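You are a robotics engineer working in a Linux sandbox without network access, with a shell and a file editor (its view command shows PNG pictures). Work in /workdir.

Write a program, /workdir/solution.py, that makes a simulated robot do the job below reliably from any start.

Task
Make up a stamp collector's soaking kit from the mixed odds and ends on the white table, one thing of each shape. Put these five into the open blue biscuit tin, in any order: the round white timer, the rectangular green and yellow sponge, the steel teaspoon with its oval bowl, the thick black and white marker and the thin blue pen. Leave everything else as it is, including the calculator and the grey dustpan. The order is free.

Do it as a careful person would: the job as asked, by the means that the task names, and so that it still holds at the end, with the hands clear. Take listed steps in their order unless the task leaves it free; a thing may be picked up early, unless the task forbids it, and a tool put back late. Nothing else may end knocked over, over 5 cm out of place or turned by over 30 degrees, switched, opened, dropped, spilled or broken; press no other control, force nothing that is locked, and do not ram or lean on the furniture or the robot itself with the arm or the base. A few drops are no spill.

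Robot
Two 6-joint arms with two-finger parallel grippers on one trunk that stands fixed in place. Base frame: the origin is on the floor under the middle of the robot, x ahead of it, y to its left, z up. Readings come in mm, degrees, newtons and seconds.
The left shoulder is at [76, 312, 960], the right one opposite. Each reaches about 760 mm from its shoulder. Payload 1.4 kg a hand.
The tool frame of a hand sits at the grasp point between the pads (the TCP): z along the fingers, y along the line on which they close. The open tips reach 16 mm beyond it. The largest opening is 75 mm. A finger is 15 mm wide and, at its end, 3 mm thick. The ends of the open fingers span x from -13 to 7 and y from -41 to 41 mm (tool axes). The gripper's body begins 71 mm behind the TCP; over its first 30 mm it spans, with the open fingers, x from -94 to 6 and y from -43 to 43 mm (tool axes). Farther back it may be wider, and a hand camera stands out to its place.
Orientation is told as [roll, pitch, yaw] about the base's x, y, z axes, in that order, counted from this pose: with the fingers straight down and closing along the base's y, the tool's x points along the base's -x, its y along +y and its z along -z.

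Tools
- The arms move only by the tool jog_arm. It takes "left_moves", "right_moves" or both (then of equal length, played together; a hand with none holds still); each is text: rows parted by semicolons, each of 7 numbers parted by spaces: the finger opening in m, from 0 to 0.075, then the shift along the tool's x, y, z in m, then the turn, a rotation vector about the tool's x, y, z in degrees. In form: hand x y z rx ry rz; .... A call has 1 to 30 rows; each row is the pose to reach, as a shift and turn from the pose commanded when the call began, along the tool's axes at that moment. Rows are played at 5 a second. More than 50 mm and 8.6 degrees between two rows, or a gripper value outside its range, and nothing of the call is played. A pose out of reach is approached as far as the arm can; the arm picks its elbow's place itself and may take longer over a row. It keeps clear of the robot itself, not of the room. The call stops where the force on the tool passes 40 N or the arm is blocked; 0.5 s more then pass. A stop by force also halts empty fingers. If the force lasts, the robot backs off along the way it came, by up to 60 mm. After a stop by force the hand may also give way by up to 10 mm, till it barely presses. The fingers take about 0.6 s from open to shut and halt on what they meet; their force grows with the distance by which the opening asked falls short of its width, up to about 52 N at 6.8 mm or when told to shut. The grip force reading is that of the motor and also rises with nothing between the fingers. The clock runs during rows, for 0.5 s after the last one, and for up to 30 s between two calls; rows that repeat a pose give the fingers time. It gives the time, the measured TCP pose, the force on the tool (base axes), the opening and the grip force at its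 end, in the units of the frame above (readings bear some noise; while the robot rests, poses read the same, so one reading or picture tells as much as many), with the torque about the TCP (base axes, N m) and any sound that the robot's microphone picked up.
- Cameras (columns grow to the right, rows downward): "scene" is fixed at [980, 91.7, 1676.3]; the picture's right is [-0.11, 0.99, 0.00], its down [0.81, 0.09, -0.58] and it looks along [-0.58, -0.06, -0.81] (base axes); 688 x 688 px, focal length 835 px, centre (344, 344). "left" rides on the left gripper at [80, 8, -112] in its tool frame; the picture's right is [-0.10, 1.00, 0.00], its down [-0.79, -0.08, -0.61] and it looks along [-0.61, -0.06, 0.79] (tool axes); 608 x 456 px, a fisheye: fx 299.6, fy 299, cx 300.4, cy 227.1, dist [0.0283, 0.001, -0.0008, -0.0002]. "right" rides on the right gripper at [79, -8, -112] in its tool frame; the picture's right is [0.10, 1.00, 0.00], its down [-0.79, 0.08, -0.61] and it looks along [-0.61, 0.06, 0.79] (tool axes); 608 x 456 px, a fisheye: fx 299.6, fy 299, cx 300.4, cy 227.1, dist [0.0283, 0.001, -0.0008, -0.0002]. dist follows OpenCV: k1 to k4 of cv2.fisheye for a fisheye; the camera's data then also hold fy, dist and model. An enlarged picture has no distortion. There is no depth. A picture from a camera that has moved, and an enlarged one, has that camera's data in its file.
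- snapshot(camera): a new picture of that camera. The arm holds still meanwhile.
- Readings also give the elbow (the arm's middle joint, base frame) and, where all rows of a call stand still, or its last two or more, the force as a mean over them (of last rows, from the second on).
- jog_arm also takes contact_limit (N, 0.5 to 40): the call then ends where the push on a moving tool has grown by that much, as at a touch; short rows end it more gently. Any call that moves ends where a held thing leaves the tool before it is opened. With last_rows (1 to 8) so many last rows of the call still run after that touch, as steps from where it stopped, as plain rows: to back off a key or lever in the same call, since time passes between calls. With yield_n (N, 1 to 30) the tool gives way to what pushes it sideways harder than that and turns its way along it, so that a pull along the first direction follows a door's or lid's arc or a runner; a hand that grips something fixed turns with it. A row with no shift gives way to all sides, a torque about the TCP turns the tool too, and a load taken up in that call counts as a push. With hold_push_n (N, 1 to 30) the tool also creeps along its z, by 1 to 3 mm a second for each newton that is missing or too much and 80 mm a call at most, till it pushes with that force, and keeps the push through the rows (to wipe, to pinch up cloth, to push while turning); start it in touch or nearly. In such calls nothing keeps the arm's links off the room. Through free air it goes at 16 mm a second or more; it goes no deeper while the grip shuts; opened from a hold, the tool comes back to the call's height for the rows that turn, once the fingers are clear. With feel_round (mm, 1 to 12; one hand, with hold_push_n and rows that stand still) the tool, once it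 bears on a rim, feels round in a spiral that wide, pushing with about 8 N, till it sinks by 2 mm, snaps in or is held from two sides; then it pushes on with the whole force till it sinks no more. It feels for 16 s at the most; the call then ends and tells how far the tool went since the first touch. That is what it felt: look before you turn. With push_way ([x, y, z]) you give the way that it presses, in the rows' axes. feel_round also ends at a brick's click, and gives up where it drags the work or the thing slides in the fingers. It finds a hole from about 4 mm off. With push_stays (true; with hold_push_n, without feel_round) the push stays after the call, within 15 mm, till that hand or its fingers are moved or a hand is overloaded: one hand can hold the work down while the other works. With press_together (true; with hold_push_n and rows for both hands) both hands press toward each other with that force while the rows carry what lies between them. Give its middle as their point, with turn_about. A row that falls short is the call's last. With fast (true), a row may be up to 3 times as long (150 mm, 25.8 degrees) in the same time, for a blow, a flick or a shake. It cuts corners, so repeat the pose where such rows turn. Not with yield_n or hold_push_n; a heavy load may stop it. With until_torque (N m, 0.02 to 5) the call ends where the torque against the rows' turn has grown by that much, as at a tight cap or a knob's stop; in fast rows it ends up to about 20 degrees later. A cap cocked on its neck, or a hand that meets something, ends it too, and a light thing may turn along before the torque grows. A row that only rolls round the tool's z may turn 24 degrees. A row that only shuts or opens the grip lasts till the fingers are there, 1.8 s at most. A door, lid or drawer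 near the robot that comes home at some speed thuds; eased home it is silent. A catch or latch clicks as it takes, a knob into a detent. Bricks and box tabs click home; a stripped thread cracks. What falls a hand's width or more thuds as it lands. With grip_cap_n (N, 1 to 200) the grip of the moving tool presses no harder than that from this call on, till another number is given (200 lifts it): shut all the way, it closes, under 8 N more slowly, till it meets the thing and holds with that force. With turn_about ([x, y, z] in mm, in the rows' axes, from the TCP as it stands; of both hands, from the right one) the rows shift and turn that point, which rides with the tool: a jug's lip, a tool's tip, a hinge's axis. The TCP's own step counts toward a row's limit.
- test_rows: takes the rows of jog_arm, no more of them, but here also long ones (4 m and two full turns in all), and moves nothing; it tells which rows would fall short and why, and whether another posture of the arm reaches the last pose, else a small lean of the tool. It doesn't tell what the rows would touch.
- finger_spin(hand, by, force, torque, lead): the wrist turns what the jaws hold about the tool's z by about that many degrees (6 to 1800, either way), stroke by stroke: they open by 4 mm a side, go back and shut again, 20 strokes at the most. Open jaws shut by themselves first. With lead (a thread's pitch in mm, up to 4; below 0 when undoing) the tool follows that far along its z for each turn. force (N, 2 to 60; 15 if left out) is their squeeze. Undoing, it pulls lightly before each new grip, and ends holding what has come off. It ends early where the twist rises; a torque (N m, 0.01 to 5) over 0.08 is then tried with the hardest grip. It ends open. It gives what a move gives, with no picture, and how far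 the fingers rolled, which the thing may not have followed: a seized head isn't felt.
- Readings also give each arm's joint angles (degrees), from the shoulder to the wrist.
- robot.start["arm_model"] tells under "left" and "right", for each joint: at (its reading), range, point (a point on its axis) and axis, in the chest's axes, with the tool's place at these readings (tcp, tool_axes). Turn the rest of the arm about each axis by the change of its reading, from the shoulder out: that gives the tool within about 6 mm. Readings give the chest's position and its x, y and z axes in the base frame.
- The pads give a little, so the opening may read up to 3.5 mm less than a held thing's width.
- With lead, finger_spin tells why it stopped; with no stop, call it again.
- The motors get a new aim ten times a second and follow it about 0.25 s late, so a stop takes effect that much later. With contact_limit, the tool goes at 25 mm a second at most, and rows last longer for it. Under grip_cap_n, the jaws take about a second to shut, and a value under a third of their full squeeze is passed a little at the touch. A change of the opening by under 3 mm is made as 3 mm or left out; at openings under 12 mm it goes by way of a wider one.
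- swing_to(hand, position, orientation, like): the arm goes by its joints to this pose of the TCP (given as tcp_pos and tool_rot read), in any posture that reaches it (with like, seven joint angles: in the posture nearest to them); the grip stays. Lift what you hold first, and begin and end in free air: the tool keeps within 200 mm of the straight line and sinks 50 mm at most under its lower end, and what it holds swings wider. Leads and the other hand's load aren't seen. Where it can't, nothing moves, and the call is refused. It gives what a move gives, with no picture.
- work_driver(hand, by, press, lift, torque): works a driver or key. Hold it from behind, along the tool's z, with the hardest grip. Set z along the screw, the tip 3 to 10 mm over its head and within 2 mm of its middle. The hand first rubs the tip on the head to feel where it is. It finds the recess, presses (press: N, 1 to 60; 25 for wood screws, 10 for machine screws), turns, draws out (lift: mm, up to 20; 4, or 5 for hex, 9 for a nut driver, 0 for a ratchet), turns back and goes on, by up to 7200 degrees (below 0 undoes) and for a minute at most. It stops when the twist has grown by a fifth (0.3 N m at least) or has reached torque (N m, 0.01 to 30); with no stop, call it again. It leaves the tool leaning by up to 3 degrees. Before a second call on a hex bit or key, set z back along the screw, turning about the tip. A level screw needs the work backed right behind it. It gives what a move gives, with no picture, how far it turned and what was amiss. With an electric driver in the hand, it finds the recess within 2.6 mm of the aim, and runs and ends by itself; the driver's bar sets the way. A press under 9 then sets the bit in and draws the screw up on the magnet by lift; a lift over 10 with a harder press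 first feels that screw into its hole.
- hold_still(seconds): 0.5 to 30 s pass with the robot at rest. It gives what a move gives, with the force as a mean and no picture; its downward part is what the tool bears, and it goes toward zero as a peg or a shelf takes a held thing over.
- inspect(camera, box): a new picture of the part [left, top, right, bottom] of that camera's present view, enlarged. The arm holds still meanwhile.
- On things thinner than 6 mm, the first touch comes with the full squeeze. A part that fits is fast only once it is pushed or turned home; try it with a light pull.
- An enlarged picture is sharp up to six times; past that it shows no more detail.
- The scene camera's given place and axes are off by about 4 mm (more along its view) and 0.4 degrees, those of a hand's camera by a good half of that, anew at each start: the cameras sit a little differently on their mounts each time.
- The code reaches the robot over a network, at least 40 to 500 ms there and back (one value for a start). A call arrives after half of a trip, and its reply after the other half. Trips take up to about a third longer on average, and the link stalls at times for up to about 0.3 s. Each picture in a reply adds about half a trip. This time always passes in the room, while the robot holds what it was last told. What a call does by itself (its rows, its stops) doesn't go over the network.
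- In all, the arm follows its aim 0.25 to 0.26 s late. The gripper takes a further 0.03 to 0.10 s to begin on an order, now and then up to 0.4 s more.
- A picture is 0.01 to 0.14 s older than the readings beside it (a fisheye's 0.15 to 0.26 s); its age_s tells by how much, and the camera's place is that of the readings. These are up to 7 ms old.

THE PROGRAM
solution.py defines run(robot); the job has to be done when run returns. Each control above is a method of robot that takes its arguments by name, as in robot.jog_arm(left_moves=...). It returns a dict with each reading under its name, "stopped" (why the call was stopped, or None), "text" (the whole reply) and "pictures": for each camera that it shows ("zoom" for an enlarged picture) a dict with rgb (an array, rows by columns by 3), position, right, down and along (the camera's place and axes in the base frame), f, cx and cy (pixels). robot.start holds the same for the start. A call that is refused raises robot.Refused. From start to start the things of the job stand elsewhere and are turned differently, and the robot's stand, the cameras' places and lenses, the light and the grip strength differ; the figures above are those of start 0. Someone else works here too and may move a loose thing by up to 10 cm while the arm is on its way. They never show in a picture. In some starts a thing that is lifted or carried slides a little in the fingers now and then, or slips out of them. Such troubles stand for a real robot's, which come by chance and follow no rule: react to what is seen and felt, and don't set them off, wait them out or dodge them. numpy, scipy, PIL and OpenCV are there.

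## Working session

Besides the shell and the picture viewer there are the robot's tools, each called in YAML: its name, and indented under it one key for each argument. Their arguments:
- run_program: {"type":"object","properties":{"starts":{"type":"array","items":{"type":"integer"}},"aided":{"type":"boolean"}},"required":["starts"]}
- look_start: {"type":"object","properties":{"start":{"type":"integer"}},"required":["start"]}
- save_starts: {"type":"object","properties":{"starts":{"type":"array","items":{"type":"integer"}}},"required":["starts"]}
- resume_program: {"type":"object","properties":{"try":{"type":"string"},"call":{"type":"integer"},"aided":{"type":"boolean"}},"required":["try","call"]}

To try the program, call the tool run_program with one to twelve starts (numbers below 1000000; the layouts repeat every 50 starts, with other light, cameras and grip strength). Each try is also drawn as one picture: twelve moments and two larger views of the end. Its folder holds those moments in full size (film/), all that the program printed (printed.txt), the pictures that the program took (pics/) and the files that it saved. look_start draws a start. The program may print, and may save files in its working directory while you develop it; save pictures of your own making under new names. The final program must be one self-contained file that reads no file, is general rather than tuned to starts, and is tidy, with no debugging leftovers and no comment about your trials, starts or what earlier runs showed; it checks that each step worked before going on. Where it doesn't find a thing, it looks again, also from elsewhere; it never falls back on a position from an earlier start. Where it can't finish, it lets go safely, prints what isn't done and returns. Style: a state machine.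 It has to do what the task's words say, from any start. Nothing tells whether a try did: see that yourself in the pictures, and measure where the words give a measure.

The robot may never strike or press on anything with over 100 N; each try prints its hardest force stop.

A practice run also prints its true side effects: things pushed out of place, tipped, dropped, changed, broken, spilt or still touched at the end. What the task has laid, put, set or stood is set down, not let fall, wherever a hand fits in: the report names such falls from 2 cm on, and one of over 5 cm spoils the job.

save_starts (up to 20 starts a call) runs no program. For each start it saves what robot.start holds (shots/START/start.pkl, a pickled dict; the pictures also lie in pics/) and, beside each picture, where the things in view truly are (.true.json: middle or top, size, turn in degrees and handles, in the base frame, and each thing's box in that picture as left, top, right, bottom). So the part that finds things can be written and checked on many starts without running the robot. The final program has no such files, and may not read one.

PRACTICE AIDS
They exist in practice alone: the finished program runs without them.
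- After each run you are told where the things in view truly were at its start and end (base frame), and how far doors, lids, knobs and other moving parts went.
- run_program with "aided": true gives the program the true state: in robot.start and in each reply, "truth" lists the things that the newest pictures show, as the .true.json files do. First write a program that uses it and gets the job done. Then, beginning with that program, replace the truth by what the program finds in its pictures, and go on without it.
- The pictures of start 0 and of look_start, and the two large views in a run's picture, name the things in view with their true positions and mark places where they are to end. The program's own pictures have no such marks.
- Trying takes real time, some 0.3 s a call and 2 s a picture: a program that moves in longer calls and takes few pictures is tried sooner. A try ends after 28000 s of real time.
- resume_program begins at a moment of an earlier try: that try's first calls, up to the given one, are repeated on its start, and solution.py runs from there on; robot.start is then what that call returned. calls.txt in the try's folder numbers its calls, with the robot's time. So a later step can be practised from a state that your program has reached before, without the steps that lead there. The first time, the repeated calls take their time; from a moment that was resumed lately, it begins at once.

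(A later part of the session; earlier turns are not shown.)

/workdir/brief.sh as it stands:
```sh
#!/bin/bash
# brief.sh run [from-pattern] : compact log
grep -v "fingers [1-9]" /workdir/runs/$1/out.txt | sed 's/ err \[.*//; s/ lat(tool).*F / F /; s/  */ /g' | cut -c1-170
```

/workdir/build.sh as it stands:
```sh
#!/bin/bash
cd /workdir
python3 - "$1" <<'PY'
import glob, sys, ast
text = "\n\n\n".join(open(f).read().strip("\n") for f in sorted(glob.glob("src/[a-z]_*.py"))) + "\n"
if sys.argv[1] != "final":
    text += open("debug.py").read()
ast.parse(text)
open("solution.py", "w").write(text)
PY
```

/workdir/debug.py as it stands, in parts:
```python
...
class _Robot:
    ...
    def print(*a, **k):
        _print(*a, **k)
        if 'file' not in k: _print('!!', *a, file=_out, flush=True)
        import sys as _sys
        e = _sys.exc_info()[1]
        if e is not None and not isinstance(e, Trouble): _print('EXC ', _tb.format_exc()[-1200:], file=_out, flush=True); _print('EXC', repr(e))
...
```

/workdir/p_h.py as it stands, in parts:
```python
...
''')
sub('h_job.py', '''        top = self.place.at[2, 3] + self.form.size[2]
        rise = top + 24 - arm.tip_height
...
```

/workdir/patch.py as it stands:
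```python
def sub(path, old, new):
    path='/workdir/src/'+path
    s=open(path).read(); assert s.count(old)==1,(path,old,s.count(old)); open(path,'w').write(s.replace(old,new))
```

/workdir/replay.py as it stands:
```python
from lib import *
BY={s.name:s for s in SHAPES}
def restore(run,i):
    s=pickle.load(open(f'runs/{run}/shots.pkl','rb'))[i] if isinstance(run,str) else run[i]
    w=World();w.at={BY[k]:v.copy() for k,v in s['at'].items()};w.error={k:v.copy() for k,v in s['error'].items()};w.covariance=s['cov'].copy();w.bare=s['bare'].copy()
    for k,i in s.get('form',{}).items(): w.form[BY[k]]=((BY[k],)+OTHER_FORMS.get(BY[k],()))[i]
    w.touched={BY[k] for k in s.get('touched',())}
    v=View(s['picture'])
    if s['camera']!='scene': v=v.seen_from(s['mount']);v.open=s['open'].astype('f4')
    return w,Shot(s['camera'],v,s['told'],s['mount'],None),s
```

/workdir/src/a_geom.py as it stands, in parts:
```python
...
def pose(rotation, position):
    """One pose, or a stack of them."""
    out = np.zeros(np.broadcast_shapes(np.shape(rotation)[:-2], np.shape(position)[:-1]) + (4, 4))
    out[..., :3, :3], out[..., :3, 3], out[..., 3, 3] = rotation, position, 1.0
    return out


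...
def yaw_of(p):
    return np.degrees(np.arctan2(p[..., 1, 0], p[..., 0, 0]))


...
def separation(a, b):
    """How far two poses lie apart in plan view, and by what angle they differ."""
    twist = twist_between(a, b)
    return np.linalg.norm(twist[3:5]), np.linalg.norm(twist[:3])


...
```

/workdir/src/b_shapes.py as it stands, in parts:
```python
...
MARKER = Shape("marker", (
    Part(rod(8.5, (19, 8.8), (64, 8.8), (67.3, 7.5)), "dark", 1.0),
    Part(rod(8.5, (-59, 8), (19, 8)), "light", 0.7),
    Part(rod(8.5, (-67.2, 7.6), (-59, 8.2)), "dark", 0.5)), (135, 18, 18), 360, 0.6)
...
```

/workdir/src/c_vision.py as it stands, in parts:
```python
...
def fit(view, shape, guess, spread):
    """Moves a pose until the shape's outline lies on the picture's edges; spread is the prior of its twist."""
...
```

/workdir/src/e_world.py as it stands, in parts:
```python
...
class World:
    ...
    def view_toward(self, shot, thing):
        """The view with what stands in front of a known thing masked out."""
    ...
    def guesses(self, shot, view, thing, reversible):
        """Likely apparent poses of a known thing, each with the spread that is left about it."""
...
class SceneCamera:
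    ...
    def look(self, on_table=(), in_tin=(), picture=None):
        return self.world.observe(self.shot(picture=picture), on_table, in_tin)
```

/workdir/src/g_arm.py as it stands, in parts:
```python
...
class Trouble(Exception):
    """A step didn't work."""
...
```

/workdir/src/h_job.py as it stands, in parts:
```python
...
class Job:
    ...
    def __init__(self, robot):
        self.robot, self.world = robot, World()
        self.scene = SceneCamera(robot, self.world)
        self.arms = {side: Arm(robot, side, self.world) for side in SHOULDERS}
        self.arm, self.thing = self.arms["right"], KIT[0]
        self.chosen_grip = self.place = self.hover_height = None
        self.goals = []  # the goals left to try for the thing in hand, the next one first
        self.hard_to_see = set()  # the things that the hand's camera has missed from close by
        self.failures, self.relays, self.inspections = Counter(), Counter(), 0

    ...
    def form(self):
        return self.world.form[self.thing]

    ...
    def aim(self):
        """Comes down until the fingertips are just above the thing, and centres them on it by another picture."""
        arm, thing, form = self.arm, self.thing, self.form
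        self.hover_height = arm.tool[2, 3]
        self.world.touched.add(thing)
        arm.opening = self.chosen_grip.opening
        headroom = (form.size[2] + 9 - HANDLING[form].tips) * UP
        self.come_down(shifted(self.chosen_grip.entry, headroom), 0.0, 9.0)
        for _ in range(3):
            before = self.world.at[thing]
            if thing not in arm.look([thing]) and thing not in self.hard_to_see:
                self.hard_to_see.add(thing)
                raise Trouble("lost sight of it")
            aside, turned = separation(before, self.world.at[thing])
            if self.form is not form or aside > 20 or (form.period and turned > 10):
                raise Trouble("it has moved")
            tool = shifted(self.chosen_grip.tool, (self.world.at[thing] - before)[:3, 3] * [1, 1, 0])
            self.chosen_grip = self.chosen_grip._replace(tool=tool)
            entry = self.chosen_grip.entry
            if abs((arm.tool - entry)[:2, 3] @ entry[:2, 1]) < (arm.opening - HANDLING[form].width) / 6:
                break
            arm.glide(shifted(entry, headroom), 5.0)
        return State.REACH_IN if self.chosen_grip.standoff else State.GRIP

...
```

run_program:
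  starts: [33,83,133,166,89,88,201,257,85,87,264,470]
  aided: true

```text
start 33: the program ran to its end; ended at 449 s after 351 calls; force stops 0; side effects: none; picture: runs/046_start33/film.png
truly, at the start (base frame, mm): kitchen timer middle [576.0, 280.0, 771.0], turned -90.0 degrees; biscuit tin top [596.0, -74.0, 754.0], turned -99.0 degrees; sponge middle [559.0, 175.0, 770.0]; marker pen middle [636.0, 220.0, 763.0], turned -90.0 degrees; teaspoon middle [403.0, 31.0, 757.0], turned -106.0 degrees; pen middle [612.0, -282.0, 755.0], turned -75.0 degrees; biscuit tin middle [596.0, -74.0, 792.0], turned -99.0 degrees; dial middle [576.0, 280.0, 802.0], turned to 0.0 degrees (shut 0.0, open 355.0)
truly, at the end (base frame, mm): kitchen timer middle [583.0, -56.0, 803.0], turned -94.0 degrees; biscuit tin top [595.0, -76.0, 754.0], turned -99.0 degrees; sponge middle [584.0, -51.0, 770.0]; marker pen middle [618.0, -125.0, 762.0], turned 29.0 degrees; teaspoon middle [614.0, -106.0, 761.0], turned -158.0 degrees; pen middle [595.0, -98.0, 760.0], turned -159.0 degrees
truly, parts that move: dial turns from 0 (shut) to 355 (open) degrees: 0 at the start, 0 to 0 on the way, 0 at the end
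All five things are in the tin.

start 83: the program ran to its end; ended at 488 s after 386 calls; force stops 0; side effects: none; picture: runs/046_start83/film.png
truly, at the start (base frame, mm): kitchen timer middle [576.0, 280.0, 771.0], turned -90.0 degrees; biscuit tin top [596.0, -74.0, 754.0], turned -99.0 degrees; sponge middle [559.0, 175.0, 770.0]; marker pen middle [636.0, 220.0, 763.0], turned -90.0 degrees; teaspoon middle [403.0, 31.0, 757.0], turned -106.0 degrees; pen middle [612.0, -282.0, 755.0], turned -75.0 degrees; biscuit tin middle [596.0, -74.0, 792.0], turned -99.0 degrees; dial middle [576.0, 280.0, 802.0], turned to 0.0 degrees (shut 0.0, open 355.0)
truly, at the end (base frame, mm): kitchen timer middle [582.0, -47.0, 803.0], turned -80.0 degrees; biscuit tin top [592.0, -74.0, 754.0], turned -101.0 degrees; sponge middle [584.0, -44.0, 770.0]; marker pen middle [592.0, -106.0, 764.0], turned 18.0 degrees; teaspoon middle [606.0, -131.0, 761.0], turned -167.0 degrees; pen middle [589.0, -83.0, 760.0], turned 20.0 degrees
truly, parts that move: dial turns from 0 (shut) to 355 (open) degrees: 0 at the start, 0 to 0 on the way, 0 at the end
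All five things are in the tin.

start 133: the program ran to its end; ended at 417 s after 341 calls; force stops 0; side effects: none; picture: runs/046_start133/film.png
truly, at the start (base frame, mm): kitchen timer middle [576.0, 280.0, 771.0], turned -90.0 degrees; biscuit tin top [596.0, -74.0, 754.0], turned -99.0 degrees; sponge middle [559.0, 175.0, 770.0]; marker pen middle [636.0, 220.0, 763.0], turned -90.0 degrees; teaspoon middle [403.0, 31.0, 757.0], turned -106.0 degrees; pen middle [612.0, -282.0, 755.0], turned -75.0 degrees; biscuit tin middle [596.0, -74.0, 792.0], turned -99.0 degrees; dial middle [576.0, 280.0, 802.0], turned to 0.0 degrees (shut 0.0, open 355.0)
truly, at the end (base frame, mm): kitchen timer middle [588.0, -47.0, 803.0], turned -83.0 degrees; biscuit tin top [596.0, -74.0, 754.0], turned -100.0 degrees; sponge middle [582.0, -45.0, 770.0]; marker pen middle [619.0, -124.0, 762.0], turned 28.0 degrees; teaspoon middle [607.0, -106.0, 761.0], turned -156.0 degrees; pen middle [592.0, -90.0, 760.0], turned -157.0 degrees
truly, parts that move: dial turns from 0 (shut) to 355 (open) degrees: 0 at the start, 0 to 0 on the way, 0 at the end
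All five things are in the tin.

start 166: the program ran to its end; ended at 351 s after 256 calls; force stops 0; side effects: none; picture: runs/046_start166/film.png
truly, at the start (base frame, mm): kitchen timer middle [523.0, 180.0, 771.0], turned -90.0 degrees; biscuit tin top [577.0, -142.0, 754.0], turned 96.0 degrees; sponge middle [506.0, 75.0, 770.0]; marker pen middle [583.0, 120.0, 763.0], turned -90.0 degrees; teaspoon middle [368.0, -42.0, 757.0], turned 110.0 degrees; pen middle [543.0, -352.0, 755.0], turned -133.0 degrees; biscuit tin middle [577.0, -142.0, 792.0], turned 96.0 degrees; dial middle [523.0, 180.0, 802.0], turned to 0.0 degrees (shut 0.0, open 355.0)
truly, at the end (base frame, mm): kitchen timer middle [568.0, -108.0, 803.0], turned -119.0 degrees; biscuit tin top [574.0, -139.0, 754.0], turned 95.0 degrees; sponge middle [558.0, -101.0, 770.0]; marker pen middle [593.0, -183.0, 766.0], turned 21.0 degrees; teaspoon middle [575.0, -156.0, 763.0], turned 44.0 degrees; pen middle [590.0, -196.0, 760.0], turned -165.0 degrees; funnel middle [677.0, -370.0, 856.0], turned -90.0 degrees
truly, parts that move: dial turns from 0 (shut) to 355 (open) degrees: 0 at the start, 0 to 0 on the way, 0 at the end
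All five things are in the tin.

start 89: the program ran to its end; ended at 382 s after 300 calls; force stops 0; side effects: none; picture: runs/046_start89/film.png
truly, at the start (base frame, mm): kitchen timer middle [509.0, 230.0, 771.0], turned -90.0 degrees; biscuit tin top [519.0, -101.0, 754.0], turned -85.0 degrees; sponge middle [492.0, 125.0, 770.0]; marker pen middle [569.0, 170.0, 763.0], turned -90.0 degrees; teaspoon middle [379.0, -80.0, 757.0], turned -90.0 degrees; pen middle [550.0, -349.0, 755.0], turned 135.0 degrees; biscuit tin middle [519.0, -101.0, 792.0], turned -85.0 degrees; dial middle [509.0, 230.0, 802.0], turned to 0.0 degrees (shut 0.0, open 355.0)
truly, at the end (base frame, mm): kitchen timer middle [517.0, -62.0, 805.0], turned 164.0 degrees; biscuit tin top [521.0, -104.0, 754.0], turned -85.0 degrees; sponge middle [526.0, -61.0, 773.0]; marker pen middle [544.0, -153.0, 764.0], turned -150.0 degrees; teaspoon middle [524.0, -140.0, 761.0], turned -156.0 degrees; pen middle [522.0, -103.0, 758.0], turned -157.0 degrees
truly, parts that move: dial turns from 0 (shut) to 355 (open) degrees: 0 at the start, 0 to 0.3 on the way, 0.3 at the end
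All five things are in the tin.

start 88: the program ran to its end; ended at 555 s after 343 calls; force stops 0; side effects: none; picture: runs/046_start88/film.png
truly, at the start (base frame, mm): kitchen timer middle [604.0, 230.0, 771.0], turned -90.0 degrees; biscuit tin top [638.0, -113.0, 754.0], turned -98.0 degrees; sponge middle [587.0, 125.0, 770.0]; marker pen middle [664.0, 170.0, 763.0], turned -90.0 degrees; teaspoon middle [431.0, -36.0, 757.0], turned 160.0 degrees; pen middle [582.0, -341.0, 755.0], turned 100.0 degrees; biscuit tin middle [638.0, -113.0, 792.0], turned -98.0 degrees
truly, at the end (base frame, mm): kitchen timer middle [636.0, -85.0, 803.0], turned -86.0 degrees; biscuit tin top [638.0, -113.0, 754.0], turned -98.0 degrees; sponge middle [627.0, -83.0, 770.0]; marker pen middle [658.0, -161.0, 763.0], turned 22.0 degrees; teaspoon middle [644.0, -146.0, 761.0], turned -162.0 degrees; pen middle [635.0, -127.0, 759.0], turned -165.0 degrees
truly, parts that move: dial turns from 0 (shut) to 355 (open) degrees: 0 at the start, 0 to 0 on the way, 0 at the end
All five things are in the tin.

start 201: the program ran to its end; ended at 445 s after 334 calls; force stops 0; side effects: none; picture: runs/046_start201/film.png
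truly, at the start (base frame, mm): kitchen timer middle [590.0, 199.0, 771.0], turned -90.0 degrees; biscuit tin top [622.0, -109.0, 754.0], turned -8.0 degrees; sponge middle [573.0, 94.0, 770.0]; marker pen middle [650.0, 139.0, 763.0], turned -90.0 degrees; teaspoon middle [426.0, -134.0, 757.0], turned -94.0 degrees; pen middle [629.0, -389.0, 755.0], turned 176.0 degrees; biscuit tin middle [622.0, -109.0, 792.0], turned -8.0 degrees
truly, at the end (base frame, mm): kitchen timer middle [618.0, -83.0, 803.0], turned -83.0 degrees; biscuit tin top [621.0, -107.0, 754.0], turned -8.0 degrees; sponge middle [610.0, -83.0, 770.0]; marker pen middle [628.0, -136.0, 764.0], turned -172.0 degrees; teaspoon middle [642.0, -151.0, 761.0], turned -163.0 degrees; pen middle [628.0, -119.0, 759.0], turned -169.0 degrees
truly, parts that move: dial turns from 0 (shut) to 355 (open) degrees: 0 at the start, 0 to 0 on the way, 0 at the end
All five things are in the tin.

start 257: the program ran to its end; ended at 415 s after 322 calls; force stops 0; side effects: none; picture: runs/046_start257/film.png
truly, at the start (base frame, mm): kitchen timer middle [590.0, 182.0, 771.0], turned -90.0 degrees; biscuit tin top [650.0, -148.0, 754.0], turned -90.0 degrees; sponge middle [573.0, 77.0, 770.0]; marker pen middle [650.0, 122.0, 763.0], turned -90.0 degrees; teaspoon middle [468.0, -155.0, 757.0], turned -165.0 degrees; pen middle [625.0, -403.0, 755.0], turned -16.0 degrees
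truly, at the end (base frame, mm): kitchen timer middle [649.0, -118.0, 803.0], turned -117.0 degrees; biscuit tin top [651.0, -147.0, 754.0], turned -90.0 degrees; sponge middle [639.0, -116.0, 770.0]; marker pen middle [661.0, -198.0, 763.0], turned -163.0 degrees; teaspoon middle [667.0, -178.0, 761.0], turned -172.0 degrees; pen middle [656.0, -159.0, 759.0], turned 12.0 degrees
truly, parts that move: dial turns from 0 (shut) to 355 (open) degrees: 0 at the start, 0 to 0 on the way, 0 at the end
All five things are in the tin.

start 85: the program ran to its end; ended at 395 s after 317 calls; force stops 0; side effects: none; picture: runs/046_start85/film.png
truly, at the start (base frame, mm): kitchen timer middle [540.0, 240.0, 771.0], turned -90.0 degrees; biscuit tin top [614.0, -74.0, 754.0], turned 104.0 degrees; sponge middle [523.0, 135.0, 770.0]; marker pen middle [600.0, 180.0, 763.0], turned -90.0 degrees; teaspoon middle [408.0, -141.0, 757.0], turned -80.0 degrees; pen middle [548.0, -317.0, 755.0], turned -106.0 degrees; dial middle [540.0, 240.0, 802.0], turned to 0.0 degrees (shut 0.0, open 355.0); biscuit tin middle [614.0, -74.0, 792.0], turned 104.0 degrees
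truly, at the end (base frame, mm): kitchen timer middle [610.0, -48.0, 803.0], turned -85.0 degrees; biscuit tin top [615.0, -72.0, 754.0], turned 104.0 degrees; sponge middle [602.0, -49.0, 770.0]; marker pen middle [630.0, -107.0, 764.0], turned 23.0 degrees; teaspoon middle [640.0, -121.0, 761.0], turned -150.0 degrees; pen middle [632.0, -84.0, 758.0], turned -156.0 degrees
truly, parts that move: dial turns from 0 (shut) to 355 (open) degrees: 0 at the start, 0 to 0 on the way, 0 at the end
All five things are in the tin.

start 87: the program ran to its end; ended at 504 s after 394 calls; force stops 0; side effects: none; picture: runs/046_start87/film.png
truly, at the start (base frame, mm): kitchen timer middle [655.0, 230.0, 771.0], turned -90.0 degrees; biscuit tin top [691.0, -87.0, 754.0], turned -77.0 degrees; sponge middle [638.0, 125.0, 770.0]; marker pen middle [715.0, 170.0, 763.0], turned -90.0 degrees; teaspoon middle [478.0, -198.0, 757.0], turned 121.0 degrees; pen middle [617.0, -411.0, 755.0], turned 77.0 degrees
truly, at the end (base frame, mm): kitchen timer middle [665.0, -66.0, 803.0], turned -94.0 degrees; biscuit tin top [690.0, -85.0, 754.0], turned -78.0 degrees; sponge middle [678.0, -59.0, 770.0]; marker pen middle [710.0, -139.0, 763.0], turned 19.0 degrees; teaspoon middle [688.0, -123.0, 761.0], turned -163.0 degrees; pen middle [688.0, -98.0, 760.0], turned 23.0 degrees
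truly, parts that move: dial turns from 0 (shut) to 355 (open) degrees: 0 at the start, 0 to 0 on the way, 0 at the end
aim, marker: it has moved
aim, marker: it has moved
aim, marker: it has moved
All five things are in the tin.

start 264: the program ran to its end; ended at 417 s after 327 calls; force stops 0; side effects: none; picture: runs/046_start264/film.png
truly, at the start (base frame, mm): kitchen timer middle [590.0, 187.0, 771.0], turned -90.0 degrees; biscuit tin top [645.0, -122.0, 754.0], turned -172.0 degrees; sponge middle [573.0, 82.0, 770.0]; marker pen middle [650.0, 127.0, 763.0], turned -90.0 degrees; teaspoon middle [466.0, -265.0, 757.0], turned -87.0 degrees; pen middle [601.0, -404.0, 755.0], turned -29.0 degrees; dial middle [590.0, 187.0, 802.0], turned to 0.0 degrees (shut 0.0, open 355.0); biscuit tin middle [645.0, -122.0, 792.0], turned -172.0 degrees
truly, at the end (base frame, mm): kitchen timer middle [638.0, -99.0, 803.0], turned -104.0 degrees; biscuit tin top [645.0, -122.0, 754.0], turned -172.0 degrees; sponge middle [640.0, -94.0, 770.0]; marker pen middle [654.0, -150.0, 763.0], turned -176.0 degrees; teaspoon middle [662.0, -168.0, 761.0], turned -168.0 degrees; pen middle [648.0, -136.0, 758.0], turned 5.0 degrees
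truly, parts that move: dial turns from 0 (shut) to 355 (open) degrees: 0 at the start, 0 to 0 on the way, 0 at the end
All five things are in the tin.

start 470: the program ran to its end; ended at 514 s after 346 calls; force stops 0; side effects: sponge was let fall 2 cm into its place; picture: runs/046_start470/film.png
truly, at the start (base frame, mm): kitchen timer middle [618.0, 230.0, 771.0], turned -90.0 degrees; biscuit tin top [705.0, -91.0, 754.0], turned -96.0 degrees; sponge middle [601.0, 125.0, 770.0]; marker pen middle [678.0, 170.0, 763.0], turned -90.0 degrees; teaspoon middle [469.0, -99.0, 757.0], turned -59.0 degrees; pen middle [520.0, -268.0, 755.0], turned 13.0 degrees
truly, at the end (base frame, mm): kitchen timer middle [689.0, -69.0, 803.0], turned -98.0 degrees; biscuit tin top [705.0, -91.0, 754.0], turned -96.0 degrees; sponge middle [690.0, -61.0, 770.0]; marker pen middle [723.0, -145.0, 764.0], turned 18.0 degrees; teaspoon middle [700.0, -123.0, 761.0], turned 22.0 degrees; pen middle [708.0, -103.0, 760.0], turned 30.0 degrees
truly, parts that move: dial turns from 0 (shut) to 355 (open) degrees: 0 at the start, 0 to 0 on the way, 0 at the end
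carry, marker: the hand doesn't settle over its place
All five things are in the tin.
```

```bash
cd /workdir && ./brief.sh 046_start87 | awk '/APPROACH marker/{f=1} f' | head -62; echo ------; ./brief.sh 046_start470 | grep -B24 -A12 "doesn't settle"
```

```text
[168] APPROACH marker
 travel miss [-0.3 -0.4 -0.2 1. -2.9 4.6] goal post [-17. 561. 39. 40. 6. -75.] slack 9 now [-17. 561. 35. 40. 6. -75.] J [16.5, 66.4, 0.0, 40.5, 33.5, 96.3, -75.2]
 look#25 left +time1.00/1.0 +mark0.89/0.9 +dust0.83/0.6
[171] AIM marker
 lower 13/16 17/16 8/13 11/10 5/5 4/4 4/4 -> left 0.7 F [2.8, -0.3, 1.3] at [709. 170. 801.]
 look#26 left +time1.00/1.0 +mark0.82/0.8 +dust0.86/0.5
[179] GRIP marker
 lower 13/11 6/6 4/4 1/4 0/4 0/4 -1/-6 -> left 4.8 F [-1.3, -0.3, 1.5] at [711. 170. 778.]
 fingers 0.0 -> 14.8 force 30.6 moved [ 0.6 0.1 -0.2]
[189] LIFT marker
 held [-0.1 3. -0.2 3.6 0.7 3.1] match 0.75 shown 0.62 n 9 gap 14.8
 look#27 left +time1.00/1.0 +dust0.89/0.5
[192] CARRY marker
 travel miss [ 0.3 0.5 -0.1 0.5 1.7 -2.2] goal post [-20. 459. 10. 1. 5. 81.] slack 67 now [-20. 457. 12. 2. 5. 81.] J [20.0, 48.8, 0.0, 75.4, 54.1, 95.1, 80.9]
 held [-0. 0.3 0.2 0.4 -0.2 1.6] match 0.66 shown 0.63 n 9 gap 14.8
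 look#28 left +dust0.39/0.6
 place cost 2.9 fall 0 RELAY xyz [477. 115. 771.] post [ 1. 7. 81.] slack 77
[199] SET_DOWN marker
 lower 12/12 5/7 5/5 4/4 0/4 0/4 0/4 -0/-6 -> left 4.5 F [2.6, -1.1, 5.3] at [476. 114. 776.]
[209] VERIFY marker
 look#29 left +mark0.86/1.0 +dust0.63/0.6
[213] CHOOSE marker
 travel miss [ 0.3 0.6 -0.4 -0.8 2. 2. ] goal post [ 40. 300. 230. 10. 0. 0.] slack 36 now [ 40. 298. 228. 10. -1. 1.] J [-40.0, 3.5, 0.0, 91.8, 74.4, 89.4, 0.5]
 grip marker right cost 1.0 TIN xyz [471. 109. 765.] post [45. 13. 12.] slack 81 bank 0 open 38 standoff 0
[215] APPROACH marker
 travel miss [-0.3 0.1 -0.6 0.7 -3.7 -0.3] goal post [ 42. 492. 26. 43. 11. 12.] slack 83 now [ 43. 493. 26. 44. 11. 12.] J [42.6, 46.6, 0.0, 81.1, 8.7, 78.7, -11.9]
 look#30 right +time0.98/0.7 +mark0.66/0.9 +dust0.67/0.9
[218] AIM marker
 lower -2/0 14/16 13/14 8/8 7/5 3/4 3/3 -> left 0.7 F [0.0, 0.3, 1.3] at [472. 109. 793.]
 reloc marker [477. 121. 750.] was [475. 115. 752.] 0.62/1.0 zoom
 look#31 right +time0.98/0.8 +mark0.71/0.6 +dust0.61/0.8
!! aim, marker: it has moved
[227] RECOVER marker
 reloc marker [476. 119. 750.] was [476. 119. 750.] 0.89/0.6 
 look#32 right +time0.95/1.0 +mark0.90/0.6 +dust0.64/0.9
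[233] CHOOSE marker
 grip marker right cost 1.0 TIN xyz [472. 113. 765.] post [45. 13. 12.] slack 81 bank 0 open 38 standoff 0
[233] APPROACH marker
 travel miss [ 0.4 -0.1 0. 1.7 1. 3.5] goal post [ 42. 490. 26. 44. 11. 13.] slack 85 now [ 43. 489. 23. 43. 11. 13.] J [42.5, 46.0, 0.0, 82.8, 8.0, 78.8, -12.7]
 look#33 right +time0.99/0.6 +mark0.71/0.9 +dust0.64/0.9
[236] AIM marker
 lower 2/0 12/16 12/11 6/6 4/4 5/4 -> left 0.6 F [-0.9, -0.7, 1.4] at [472. 112. 793.]
 reloc marker [476. 120. 750.] was [475. 118. 750.] 0.61/1.0 zoom
 look#34 right +time0.97/0.7 +mark0.70/0.6 +dust0.63/0.8
!! aim, marker: it has moved
[244] RECOVER marker
 reloc marker [476. 119. 750.] was [475. 119. 750.] 0.95/0.6 
 look#35 right +time0.95/1.0 +mark0.96/0.6 +dust0.62/0.9
[250] CHOOSE marker
 grip marker right cost 1.6 TIN xyz [474. 112. 767.] post [42. 23. 7.] slack 69 bank 12 open 38 standoff 0
[250] APPROACH marker
 travel miss [ 0.3 0.5 -0.5 1.4 -2. -3.1] goal post [ 39. 490. 41. 41. 22. 7.] slack 80 now [ 39. 490. 44. 41. 22. 7.] J [39.4, 44.5, 0.0, 79.9, 14.1, 68.5, -7.4]
 look#36 right +time0.97/0.8 +mark0.81/0.8 +dust0.65/0.9
[252] AIM marker
 lower -14/0 13/16 15/16 16/16 14/14 11/8 8/4 0/2 1/2 1/2 -> left -0.2 F [4.6, 2.2, 0.3] at [474. 112. 794.]
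 reloc marker [476. 120. 750.] was [475. 118. 750.] 0.63/1.0 zoom
 look#37 right +time1.00/0.6 +mark0.67/0.7 +dust0.61/0.8
!! aim, marker: it has moved
[264] RECOVER marker
 reloc marker [475. 118. 750.] was [476. 119. 750.] 0.89/0.6 
 look#38 right +time0.96/0.9 +mark0.89/0.6 +dust0.62/0.9
[270] CHOOSE marker
------
 look#27 left +time0.95/1.0 +mark0.76/1.0 -dust0.75/0.6
 look#28 left +time0.96/1.0 +mark0.84/0.9 -dust0.67/0.6
[175] GRIP marker
 lower 10/13 9/9 7/6 4/4 0/4 0/4 -> left 3.1 F [-8.3, 1.5, 3.4] at [678. 169. 776.]
 fingers 0.0 -> 15.6 force 29.6 moved [ 1.8 -0.1 -0.9]
[184] LIFT marker
 held [-0.1 2.1 -0.6 2.6 0.9 2.5] match 0.83 shown 0.65 n 9 gap 15.6
 look#29 left +time0.99/1.0 -dust0.85/0.7
[187] CARRY marker
 travel miss [0.1 0.2 0.1 0.5 0.5 0.2] goal post [-26. 462. 16. 5. -11. -70.] slack 66 now [-26. 461. 16. 5. -11. -70.] J [26.5, 48.5, 0.0, 75.0, 51.7, 79.3, -69.6]
 held [-0. -0.5 0.4 0.3 -0.1 1.3] match 0.70 shown 0.65 n 9 gap 15.6
 look#30 left +bisc0.82/0.8 -dust1.00/0.3
 travel miss [-0.1 0. -0.2 0.8 -0.2 -1.4] goal post [-31. 530. 32. 12. 5. 16.] slack 7 now [-31. 529. 33. 12. 5. 17.] J [31.0, 65.9, 0.0, 38.3, 63.6, 95.0, 16.6]
 held [0. 0. 0. 0. 0. 0.] match 0.48 shown 0.65 n 9 gap 15.6
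 look#31 left +time0.86/1.0 -dust0.80/0.6
 travel miss [-0.1 0.2 -0.2 -0.4 1.1 -5.3] goal post [-25. 464. 34. 3. -14. -72.] slack 59 now [-26. 464. 39. 3. -14. -72.] J [25.5, 48.0, 0.0, 70.4, 58.5, 76.0, -71.5]
 held [ 0.1 -0. 0.1 -0.2 -0.5 0.7] match 0.75 shown 0.65 n 9 gap 15.6
 look#32 left +bisc0.79/0.8 -dust1.00/0.3
 travel miss [-0. -0.2 -0.2 -1.5 -0.8 0.4] goal post [-35. 503. 15. 6. -9. -62.] slack 28 now [-35. 505. 15. 6. -9. -62.] J [35.1, 59.9, 0.0, 53.9, 60.0, 81.2, -61.9]
 held [ 0. 0. 0.2 -0.1 0.2 0.3] match 0.72 shown 0.65 n 9 gap 15.6
 look#33 left +bisc0.87/0.6
 travel miss [-0.2 0.2 0.3 0.8 3.1 0.8] goal post [-31. 530. 33. 12. 4. 16.] slack 7 now [-31. 531. 32. 12. 5. 16.] J [31.1, 66.9, 0.0, 36.8, 64.0, 94.5, 16.0]
 held [0. 0. 0. 0. 0. 0.] match 0.54 shown 0.66 n 9 gap 15.6
 look#34 left +time0.85/0.9 -dust0.72/0.6
!! carry, marker: the hand doesn't settle over its place
[206] RECOVER marker
 fingers 0.0 -> 15.6 force 29.1 moved [0.3 0.2 0.2]
[207] CARRY marker
 travel miss [-0.3 -0.9 0.1 1.4 -1. 5.5] goal post [-31. 528. 35. 12. 5. 18.] slack 8 now [-31. 529. 29. 11. 5. 18.] J [31.2, 66.8, 0.0, 37.5, 64.6, 95.1, 17.6]
 held [0. 0. 0. 0. 0. 0.] match 0.58 shown 0.66 n 9 gap 15.6
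 look#35 left +time0.87/1.0 -dust0.83/0.5
 place cost 2.6 fall 0 RELAY xyz [511. 30. 772.] post [11. 4. 18.] slack 17
[209] SET_DOWN marker
 lower 19/16 8/9 4/6 1/5 2/4 1/4 5/4 2/4 0/4 -> left 0.3 F [-3.0, 1.4, 2.7] at [511. 30. 772.]
[220] VERIFY marker
 look#36 left +time0.82/1.0 +mark0.91/1.0 -dust0.93/0.5
[224] CHOOSE marker
```

```bash
cd /workdir && python3 mont.py 3 600 runs/046_start87/look0{30,31,32,34,37,40}.jpg; ./brief.sh 046_start87 | awk '/\[270\] CHOOSE/{f=1} f' | head -14; sed -n '/^class Sighting/,/^def candidates/p' src/c_vision.py; sed -n '/^MARKER/,/^SPOON/p' src/b_shapes.py; cat > t87.py <<'EOF'
from replay import *
for i in (30,31,33,34,37):
    w,sh,s=restore('046_start87',i); v=w.view_toward(sh,MARKER); at=w.at[MARKER]
    print(i,'at',at[:3,3].round(),'yaw %.0f'%yaw_of(at),'true',s['truth']['marker']['centre'],s['truth']['marker'].get('yaw'))
    for g,sp in w.guesses(sh,v,MARKER,True):
        f=fit(v,MARKER,g,sp); print('    ',f.pose[:3,3].round(),'yaw %.0f match %.2f shown %.2f merit %.2f'%(yaw_of(f.pose),f.match,f.shown,f.merit))
EOF
python3 t87.py
```

```text
[270] CHOOSE marker
 grip marker right cost 1.6 TIN xyz [474. 112. 767.] post [42. 23. 7.] slack 67 bank 12 open 38 standoff 0
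[270] APPROACH marker
 travel miss [-0.1 -0.2 0.2 0.9 -0.2 -4. ] goal post [ 39. 491. 40. 41. 22. 7.] slack 79 now [ 39. 491. 44. 41. 22. 7.] J [39.0, 44.7, 0.0, 79.4, 14.8, 68.1, -6.8]
 look#39 right +time0.98/0.7 +mark0.81/0.9 +dust0.64/0.9
[272] AIM marker
 lower -15/0 15/16 12/16 14/16 18/15 8/8 6/4 -1/4 7/4 -> left -0.8 F [-7.9, -5.5, 2.3] at [473. 110. 793.]
 reloc marker [476. 116. 752.] was [475. 117. 750.] 0.71/1.0 zoom
 look#40 right +time0.66/0.6 +mark0.71/1.0 +dust0.62/0.8
[283] GRIP marker
 lower 13/11 6/5 0/4 2/4 3/4 1/4 0/4 -> left 1.8 F [-5.6, -5.3, 5.0] at [474. 109. 769.]
 fingers 0.0 -> 15.9 force 29.7 moved [ 0.7 0.2 -0.5]
[293] LIFT marker
 held [0. 0. 0. 0. 0. 0.] match 0.37 shown 0.68 n 9 gap 15.9
class Sighting(namedtuple("Sighting", "pose rows gaps match shown")):
    """A fitted pose, its linearised edge gaps, how well its outline matches and how much of that is in view."""

    @property
    def merit(self):
        return self.match * min(self.shown, 0.5 + 0.3 * self.shown)

    def beats(self, level):
        """Whether the match passes a level, which rises when little of the outline is in view."""
        return self.shown > 0.22 and self.match > level + max(0.5 - self.shown, 0.0)


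def edge_strength(cue, own, other, inner, outer):
    """How much the step from the inner to the outer samples of a cue's two maps looks like a part's border."""
    if cue in SHADED_CUES:
        step = abs(other[inner] - other[outer])
        return own[inner] * step / (step + 0.08)
    if cue == "dark":
        return own[inner] * ramp(other[outer] - other[inner], 0.05, 0.4)
    return np.clip(own[inner] - other[outer], 0, 1)


def outlines(shape, at, eye, spacing):
    """Points on the visible border of each part, with outward normals square to the line of sight."""
    clouds = [apply(at, part.points) for part in shape.parts]
    ahead = unit(np.vstack(clouds).mean(0) - eye)
    across = unit(np.cross(ahead, [0.31, 0.83, 0.47]))
    axes = np.c_[across, np.cross(ahead, across), ahead]
    depth = np.linalg.norm(clouds[0].mean(0) - eye)

    def flatten(points):
        q = (points - eye) @ axes
        return (depth * q[:, :2] / np.maximum(q[:, 2:], 1.0)).astype(np.float32)

    order = np.argsort([np.linalg.norm(cloud.mean(0) - eye) for cloud in clouds])
    found, nearer = [], []
    for i in order:
        flat = flatten(clouds[i])
        loop = cv2.convexHull(flat, returnPoints=False).ravel()
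        corners = clouds[i][np.r_[loop, loop[0]]]
        run = np.r_[0, np.cumsum(np.linalg.norm(np.diff(flat[np.r_[loop, loop[0]]], axis=0), axis=1))]
        count = int(np.clip(run[-1] / spacing, 8, 300 / spacing))
        along = (np.arange(count) + 0.5) * run[-1] / count
        points = np.stack([np.interp(along, run, corners[:, k]) for k in range(3)], 1)
        side = np.searchsorted(run, along) - 1
        normals = unit(np.cross(corners[side + 1] - corners[side], points - eye))
        normals *= np.sign(np.sum(normals * (points - clouds[i].mean(0))))
        keep = np.ones(count, bool)
        for hull in nearer:
            keep &= [cv2.pointPolygonTest(hull, tuple(p), True) < 0 for p in flatten(points - 1.5 * normals).tolist()]
        nearer.append(flat[loop])
        if keep.sum() >= 3:
            part = shape.parts[i]._replace(weight=shape.parts[i].weight * min(2 * keep.mean(), 1.0))
            found.append(Outline(part, points[keep], normals[keep]))
    return found


def candidates(view, shape, area, base, yaws):
MARKER = Shape("marker", (
    Part(rod(8.5, (19, 8.8), (64, 8.8), (67.3, 7.5)), "dark", 1.0),
    Part(rod(8.5, (-59, 8), (19, 8)), "light", 0.7),
    Part(rod(8.5, (-67.2, 7.6), (-59, 8.2)), "dark", 0.5)), (135, 18, 18), 360, 0.6)
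PEN = Shape("pen", (
    Part(rod(5, (-61.8, 3.5), (-58, 4.8), (19.4, 4.8)), "blue", 1.0),
    Part(rod(5, (19.4, 4.5), (52.7, 4.5)), "dark", 0.7)), (142, 10, 10), 360, 0.55)
SPOON = Shape("teaspoon", (
30 at [475. 115. 752.] yaw 60 true [476.0, 121.0, 760.0] 60.0
     [476. 113. 751.] yaw 60 match 0.67 shown 0.85 merit 0.50
     [529. 209. 743.] yaw -118 match 0.30 shown 1.00 merit 0.24
     [476. 112. 751.] yaw 60 match 0.67 shown 0.85 merit 0.50
31 at [475. 115. 752.] yaw 60 true [476.0, 121.0, 760.0] 60.0
     [475. 117. 750.] yaw 60 match 0.32 shown 1.00 merit 0.25
     [527. 201. 751.] yaw -120 match 0.08 shown 1.00 merit 0.06
     [475. 117. 750.] yaw 60 match 0.32 shown 1.00 merit 0.25
33 at [476. 119. 750.] yaw 60 true [476.0, 121.0, 760.0] 60.0
     [476. 116. 750.] yaw 60 match 0.70 shown 0.95 merit 0.55
     [528. 207. 747.] yaw -120 match 0.24 shown 1.00 merit 0.19
     [476. 116. 750.] yaw 60 match 0.71 shown 0.94 merit 0.55
34 at [475. 118. 750.] yaw 60 true [476.0, 121.0, 760.0] 60.0
     [474. 118. 749.] yaw 60 match 0.35 shown 1.00 merit 0.28
     [526. 203. 745.] yaw -120 match 0.05 shown 1.00 merit 0.04
     [474. 118. 750.] yaw 60 match 0.35 shown 1.00 merit 0.28
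37 at [475. 118. 750.] yaw 60 true [476.0, 121.0, 760.0] 60.0
     [474. 117. 748.] yaw 60 match 0.41 shown 1.00 merit 0.33
     [527. 205. 752.] yaw -121 match 0.13 shown 1.00 merit 0.10
     [474. 117. 748.] yaw 60 match 0.41 shown 1.00 merit 0.33
```

View /workdir/pics/m.png

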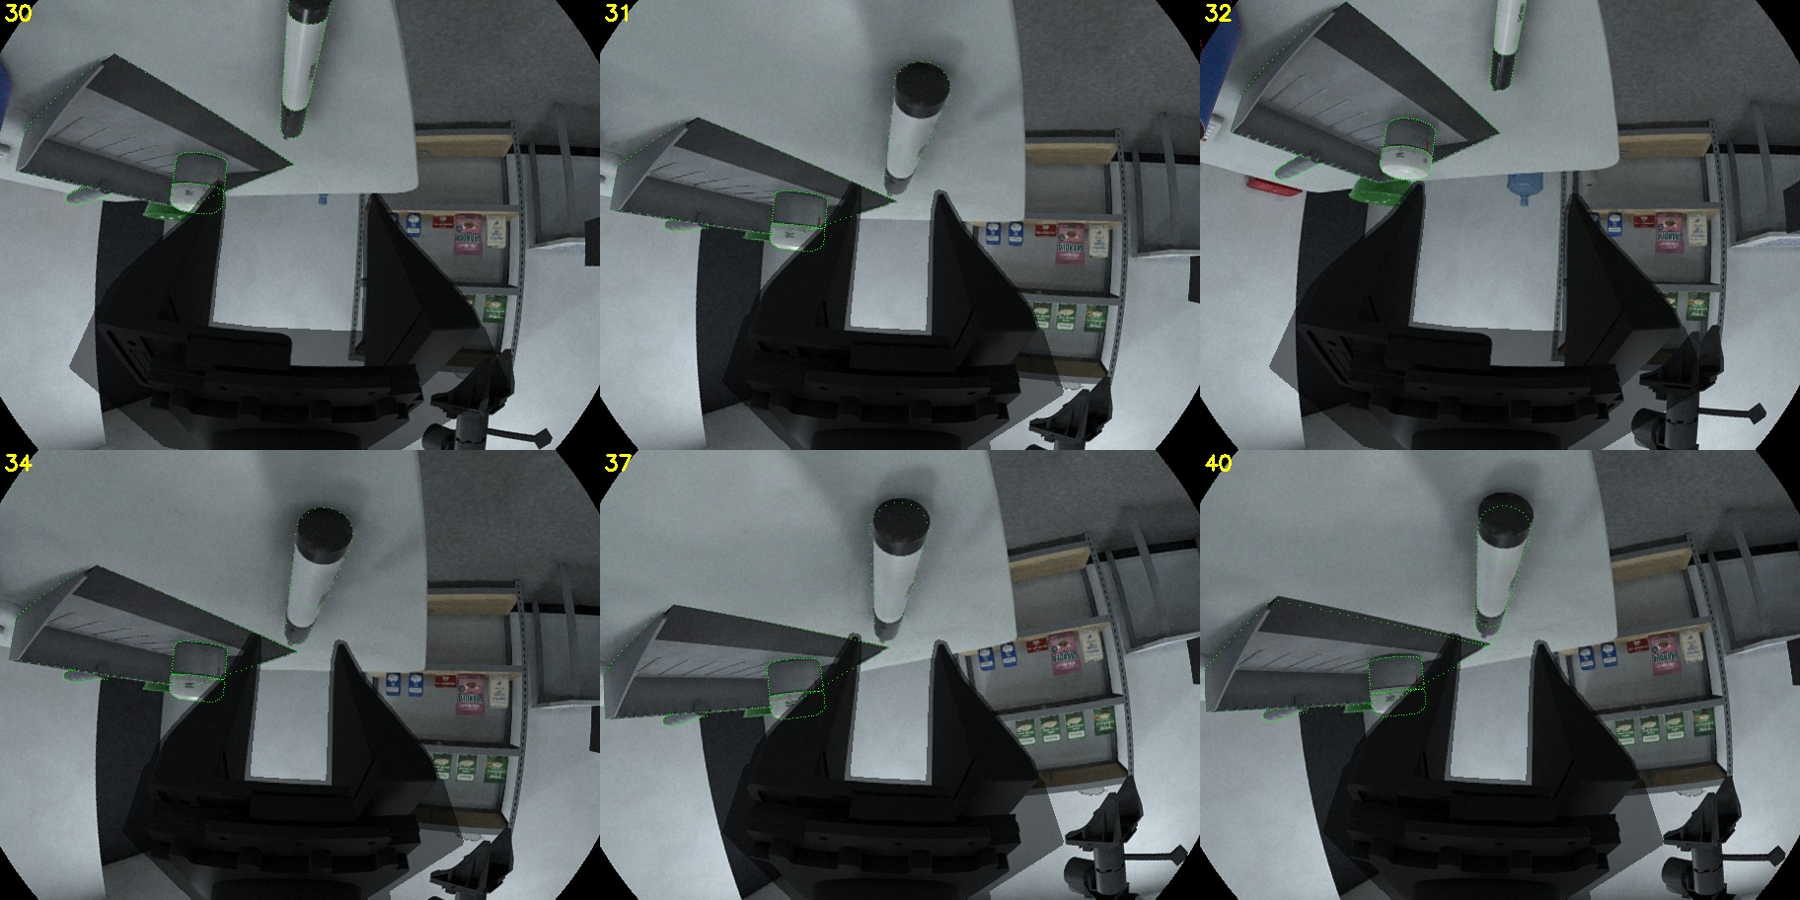

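```bash
cd /workdir && python3 - <<'PY'
from patch import sub
sub('h_job.py','''            if thing not in arm.look([thing]) and thing not in self.hard_to_see:
                self.hard_to_see.add(thing)
                raise Trouble("lost sight of it")
            aside, turned = separation(before, self.world.at[thing])
            if self.form is not form or aside > 20 or (form.period and turned > 10):
                raise Trouble("it has moved")
''','''            seen = thing in arm.look([thing])
            aside, turned = separation(before, self.world.at[thing])
            if self.form is not form or aside > 20:
                raise Trouble("it has moved")
            if (not seen or (form.period and turned > 10)) and thing not in self.hard_to_see:
                self.hard_to_see.add(thing)
                raise Trouble("it isn't seen as it was from above")
''')
sub('h_job.py',"# the things that the hand's camera has missed from close by","# the things that the hand's camera has missed or misread from close by")
PY
./build.sh; awk 'length>120{print FILENAME": "FNR}' src/*.py
```

```text
(no output)
```

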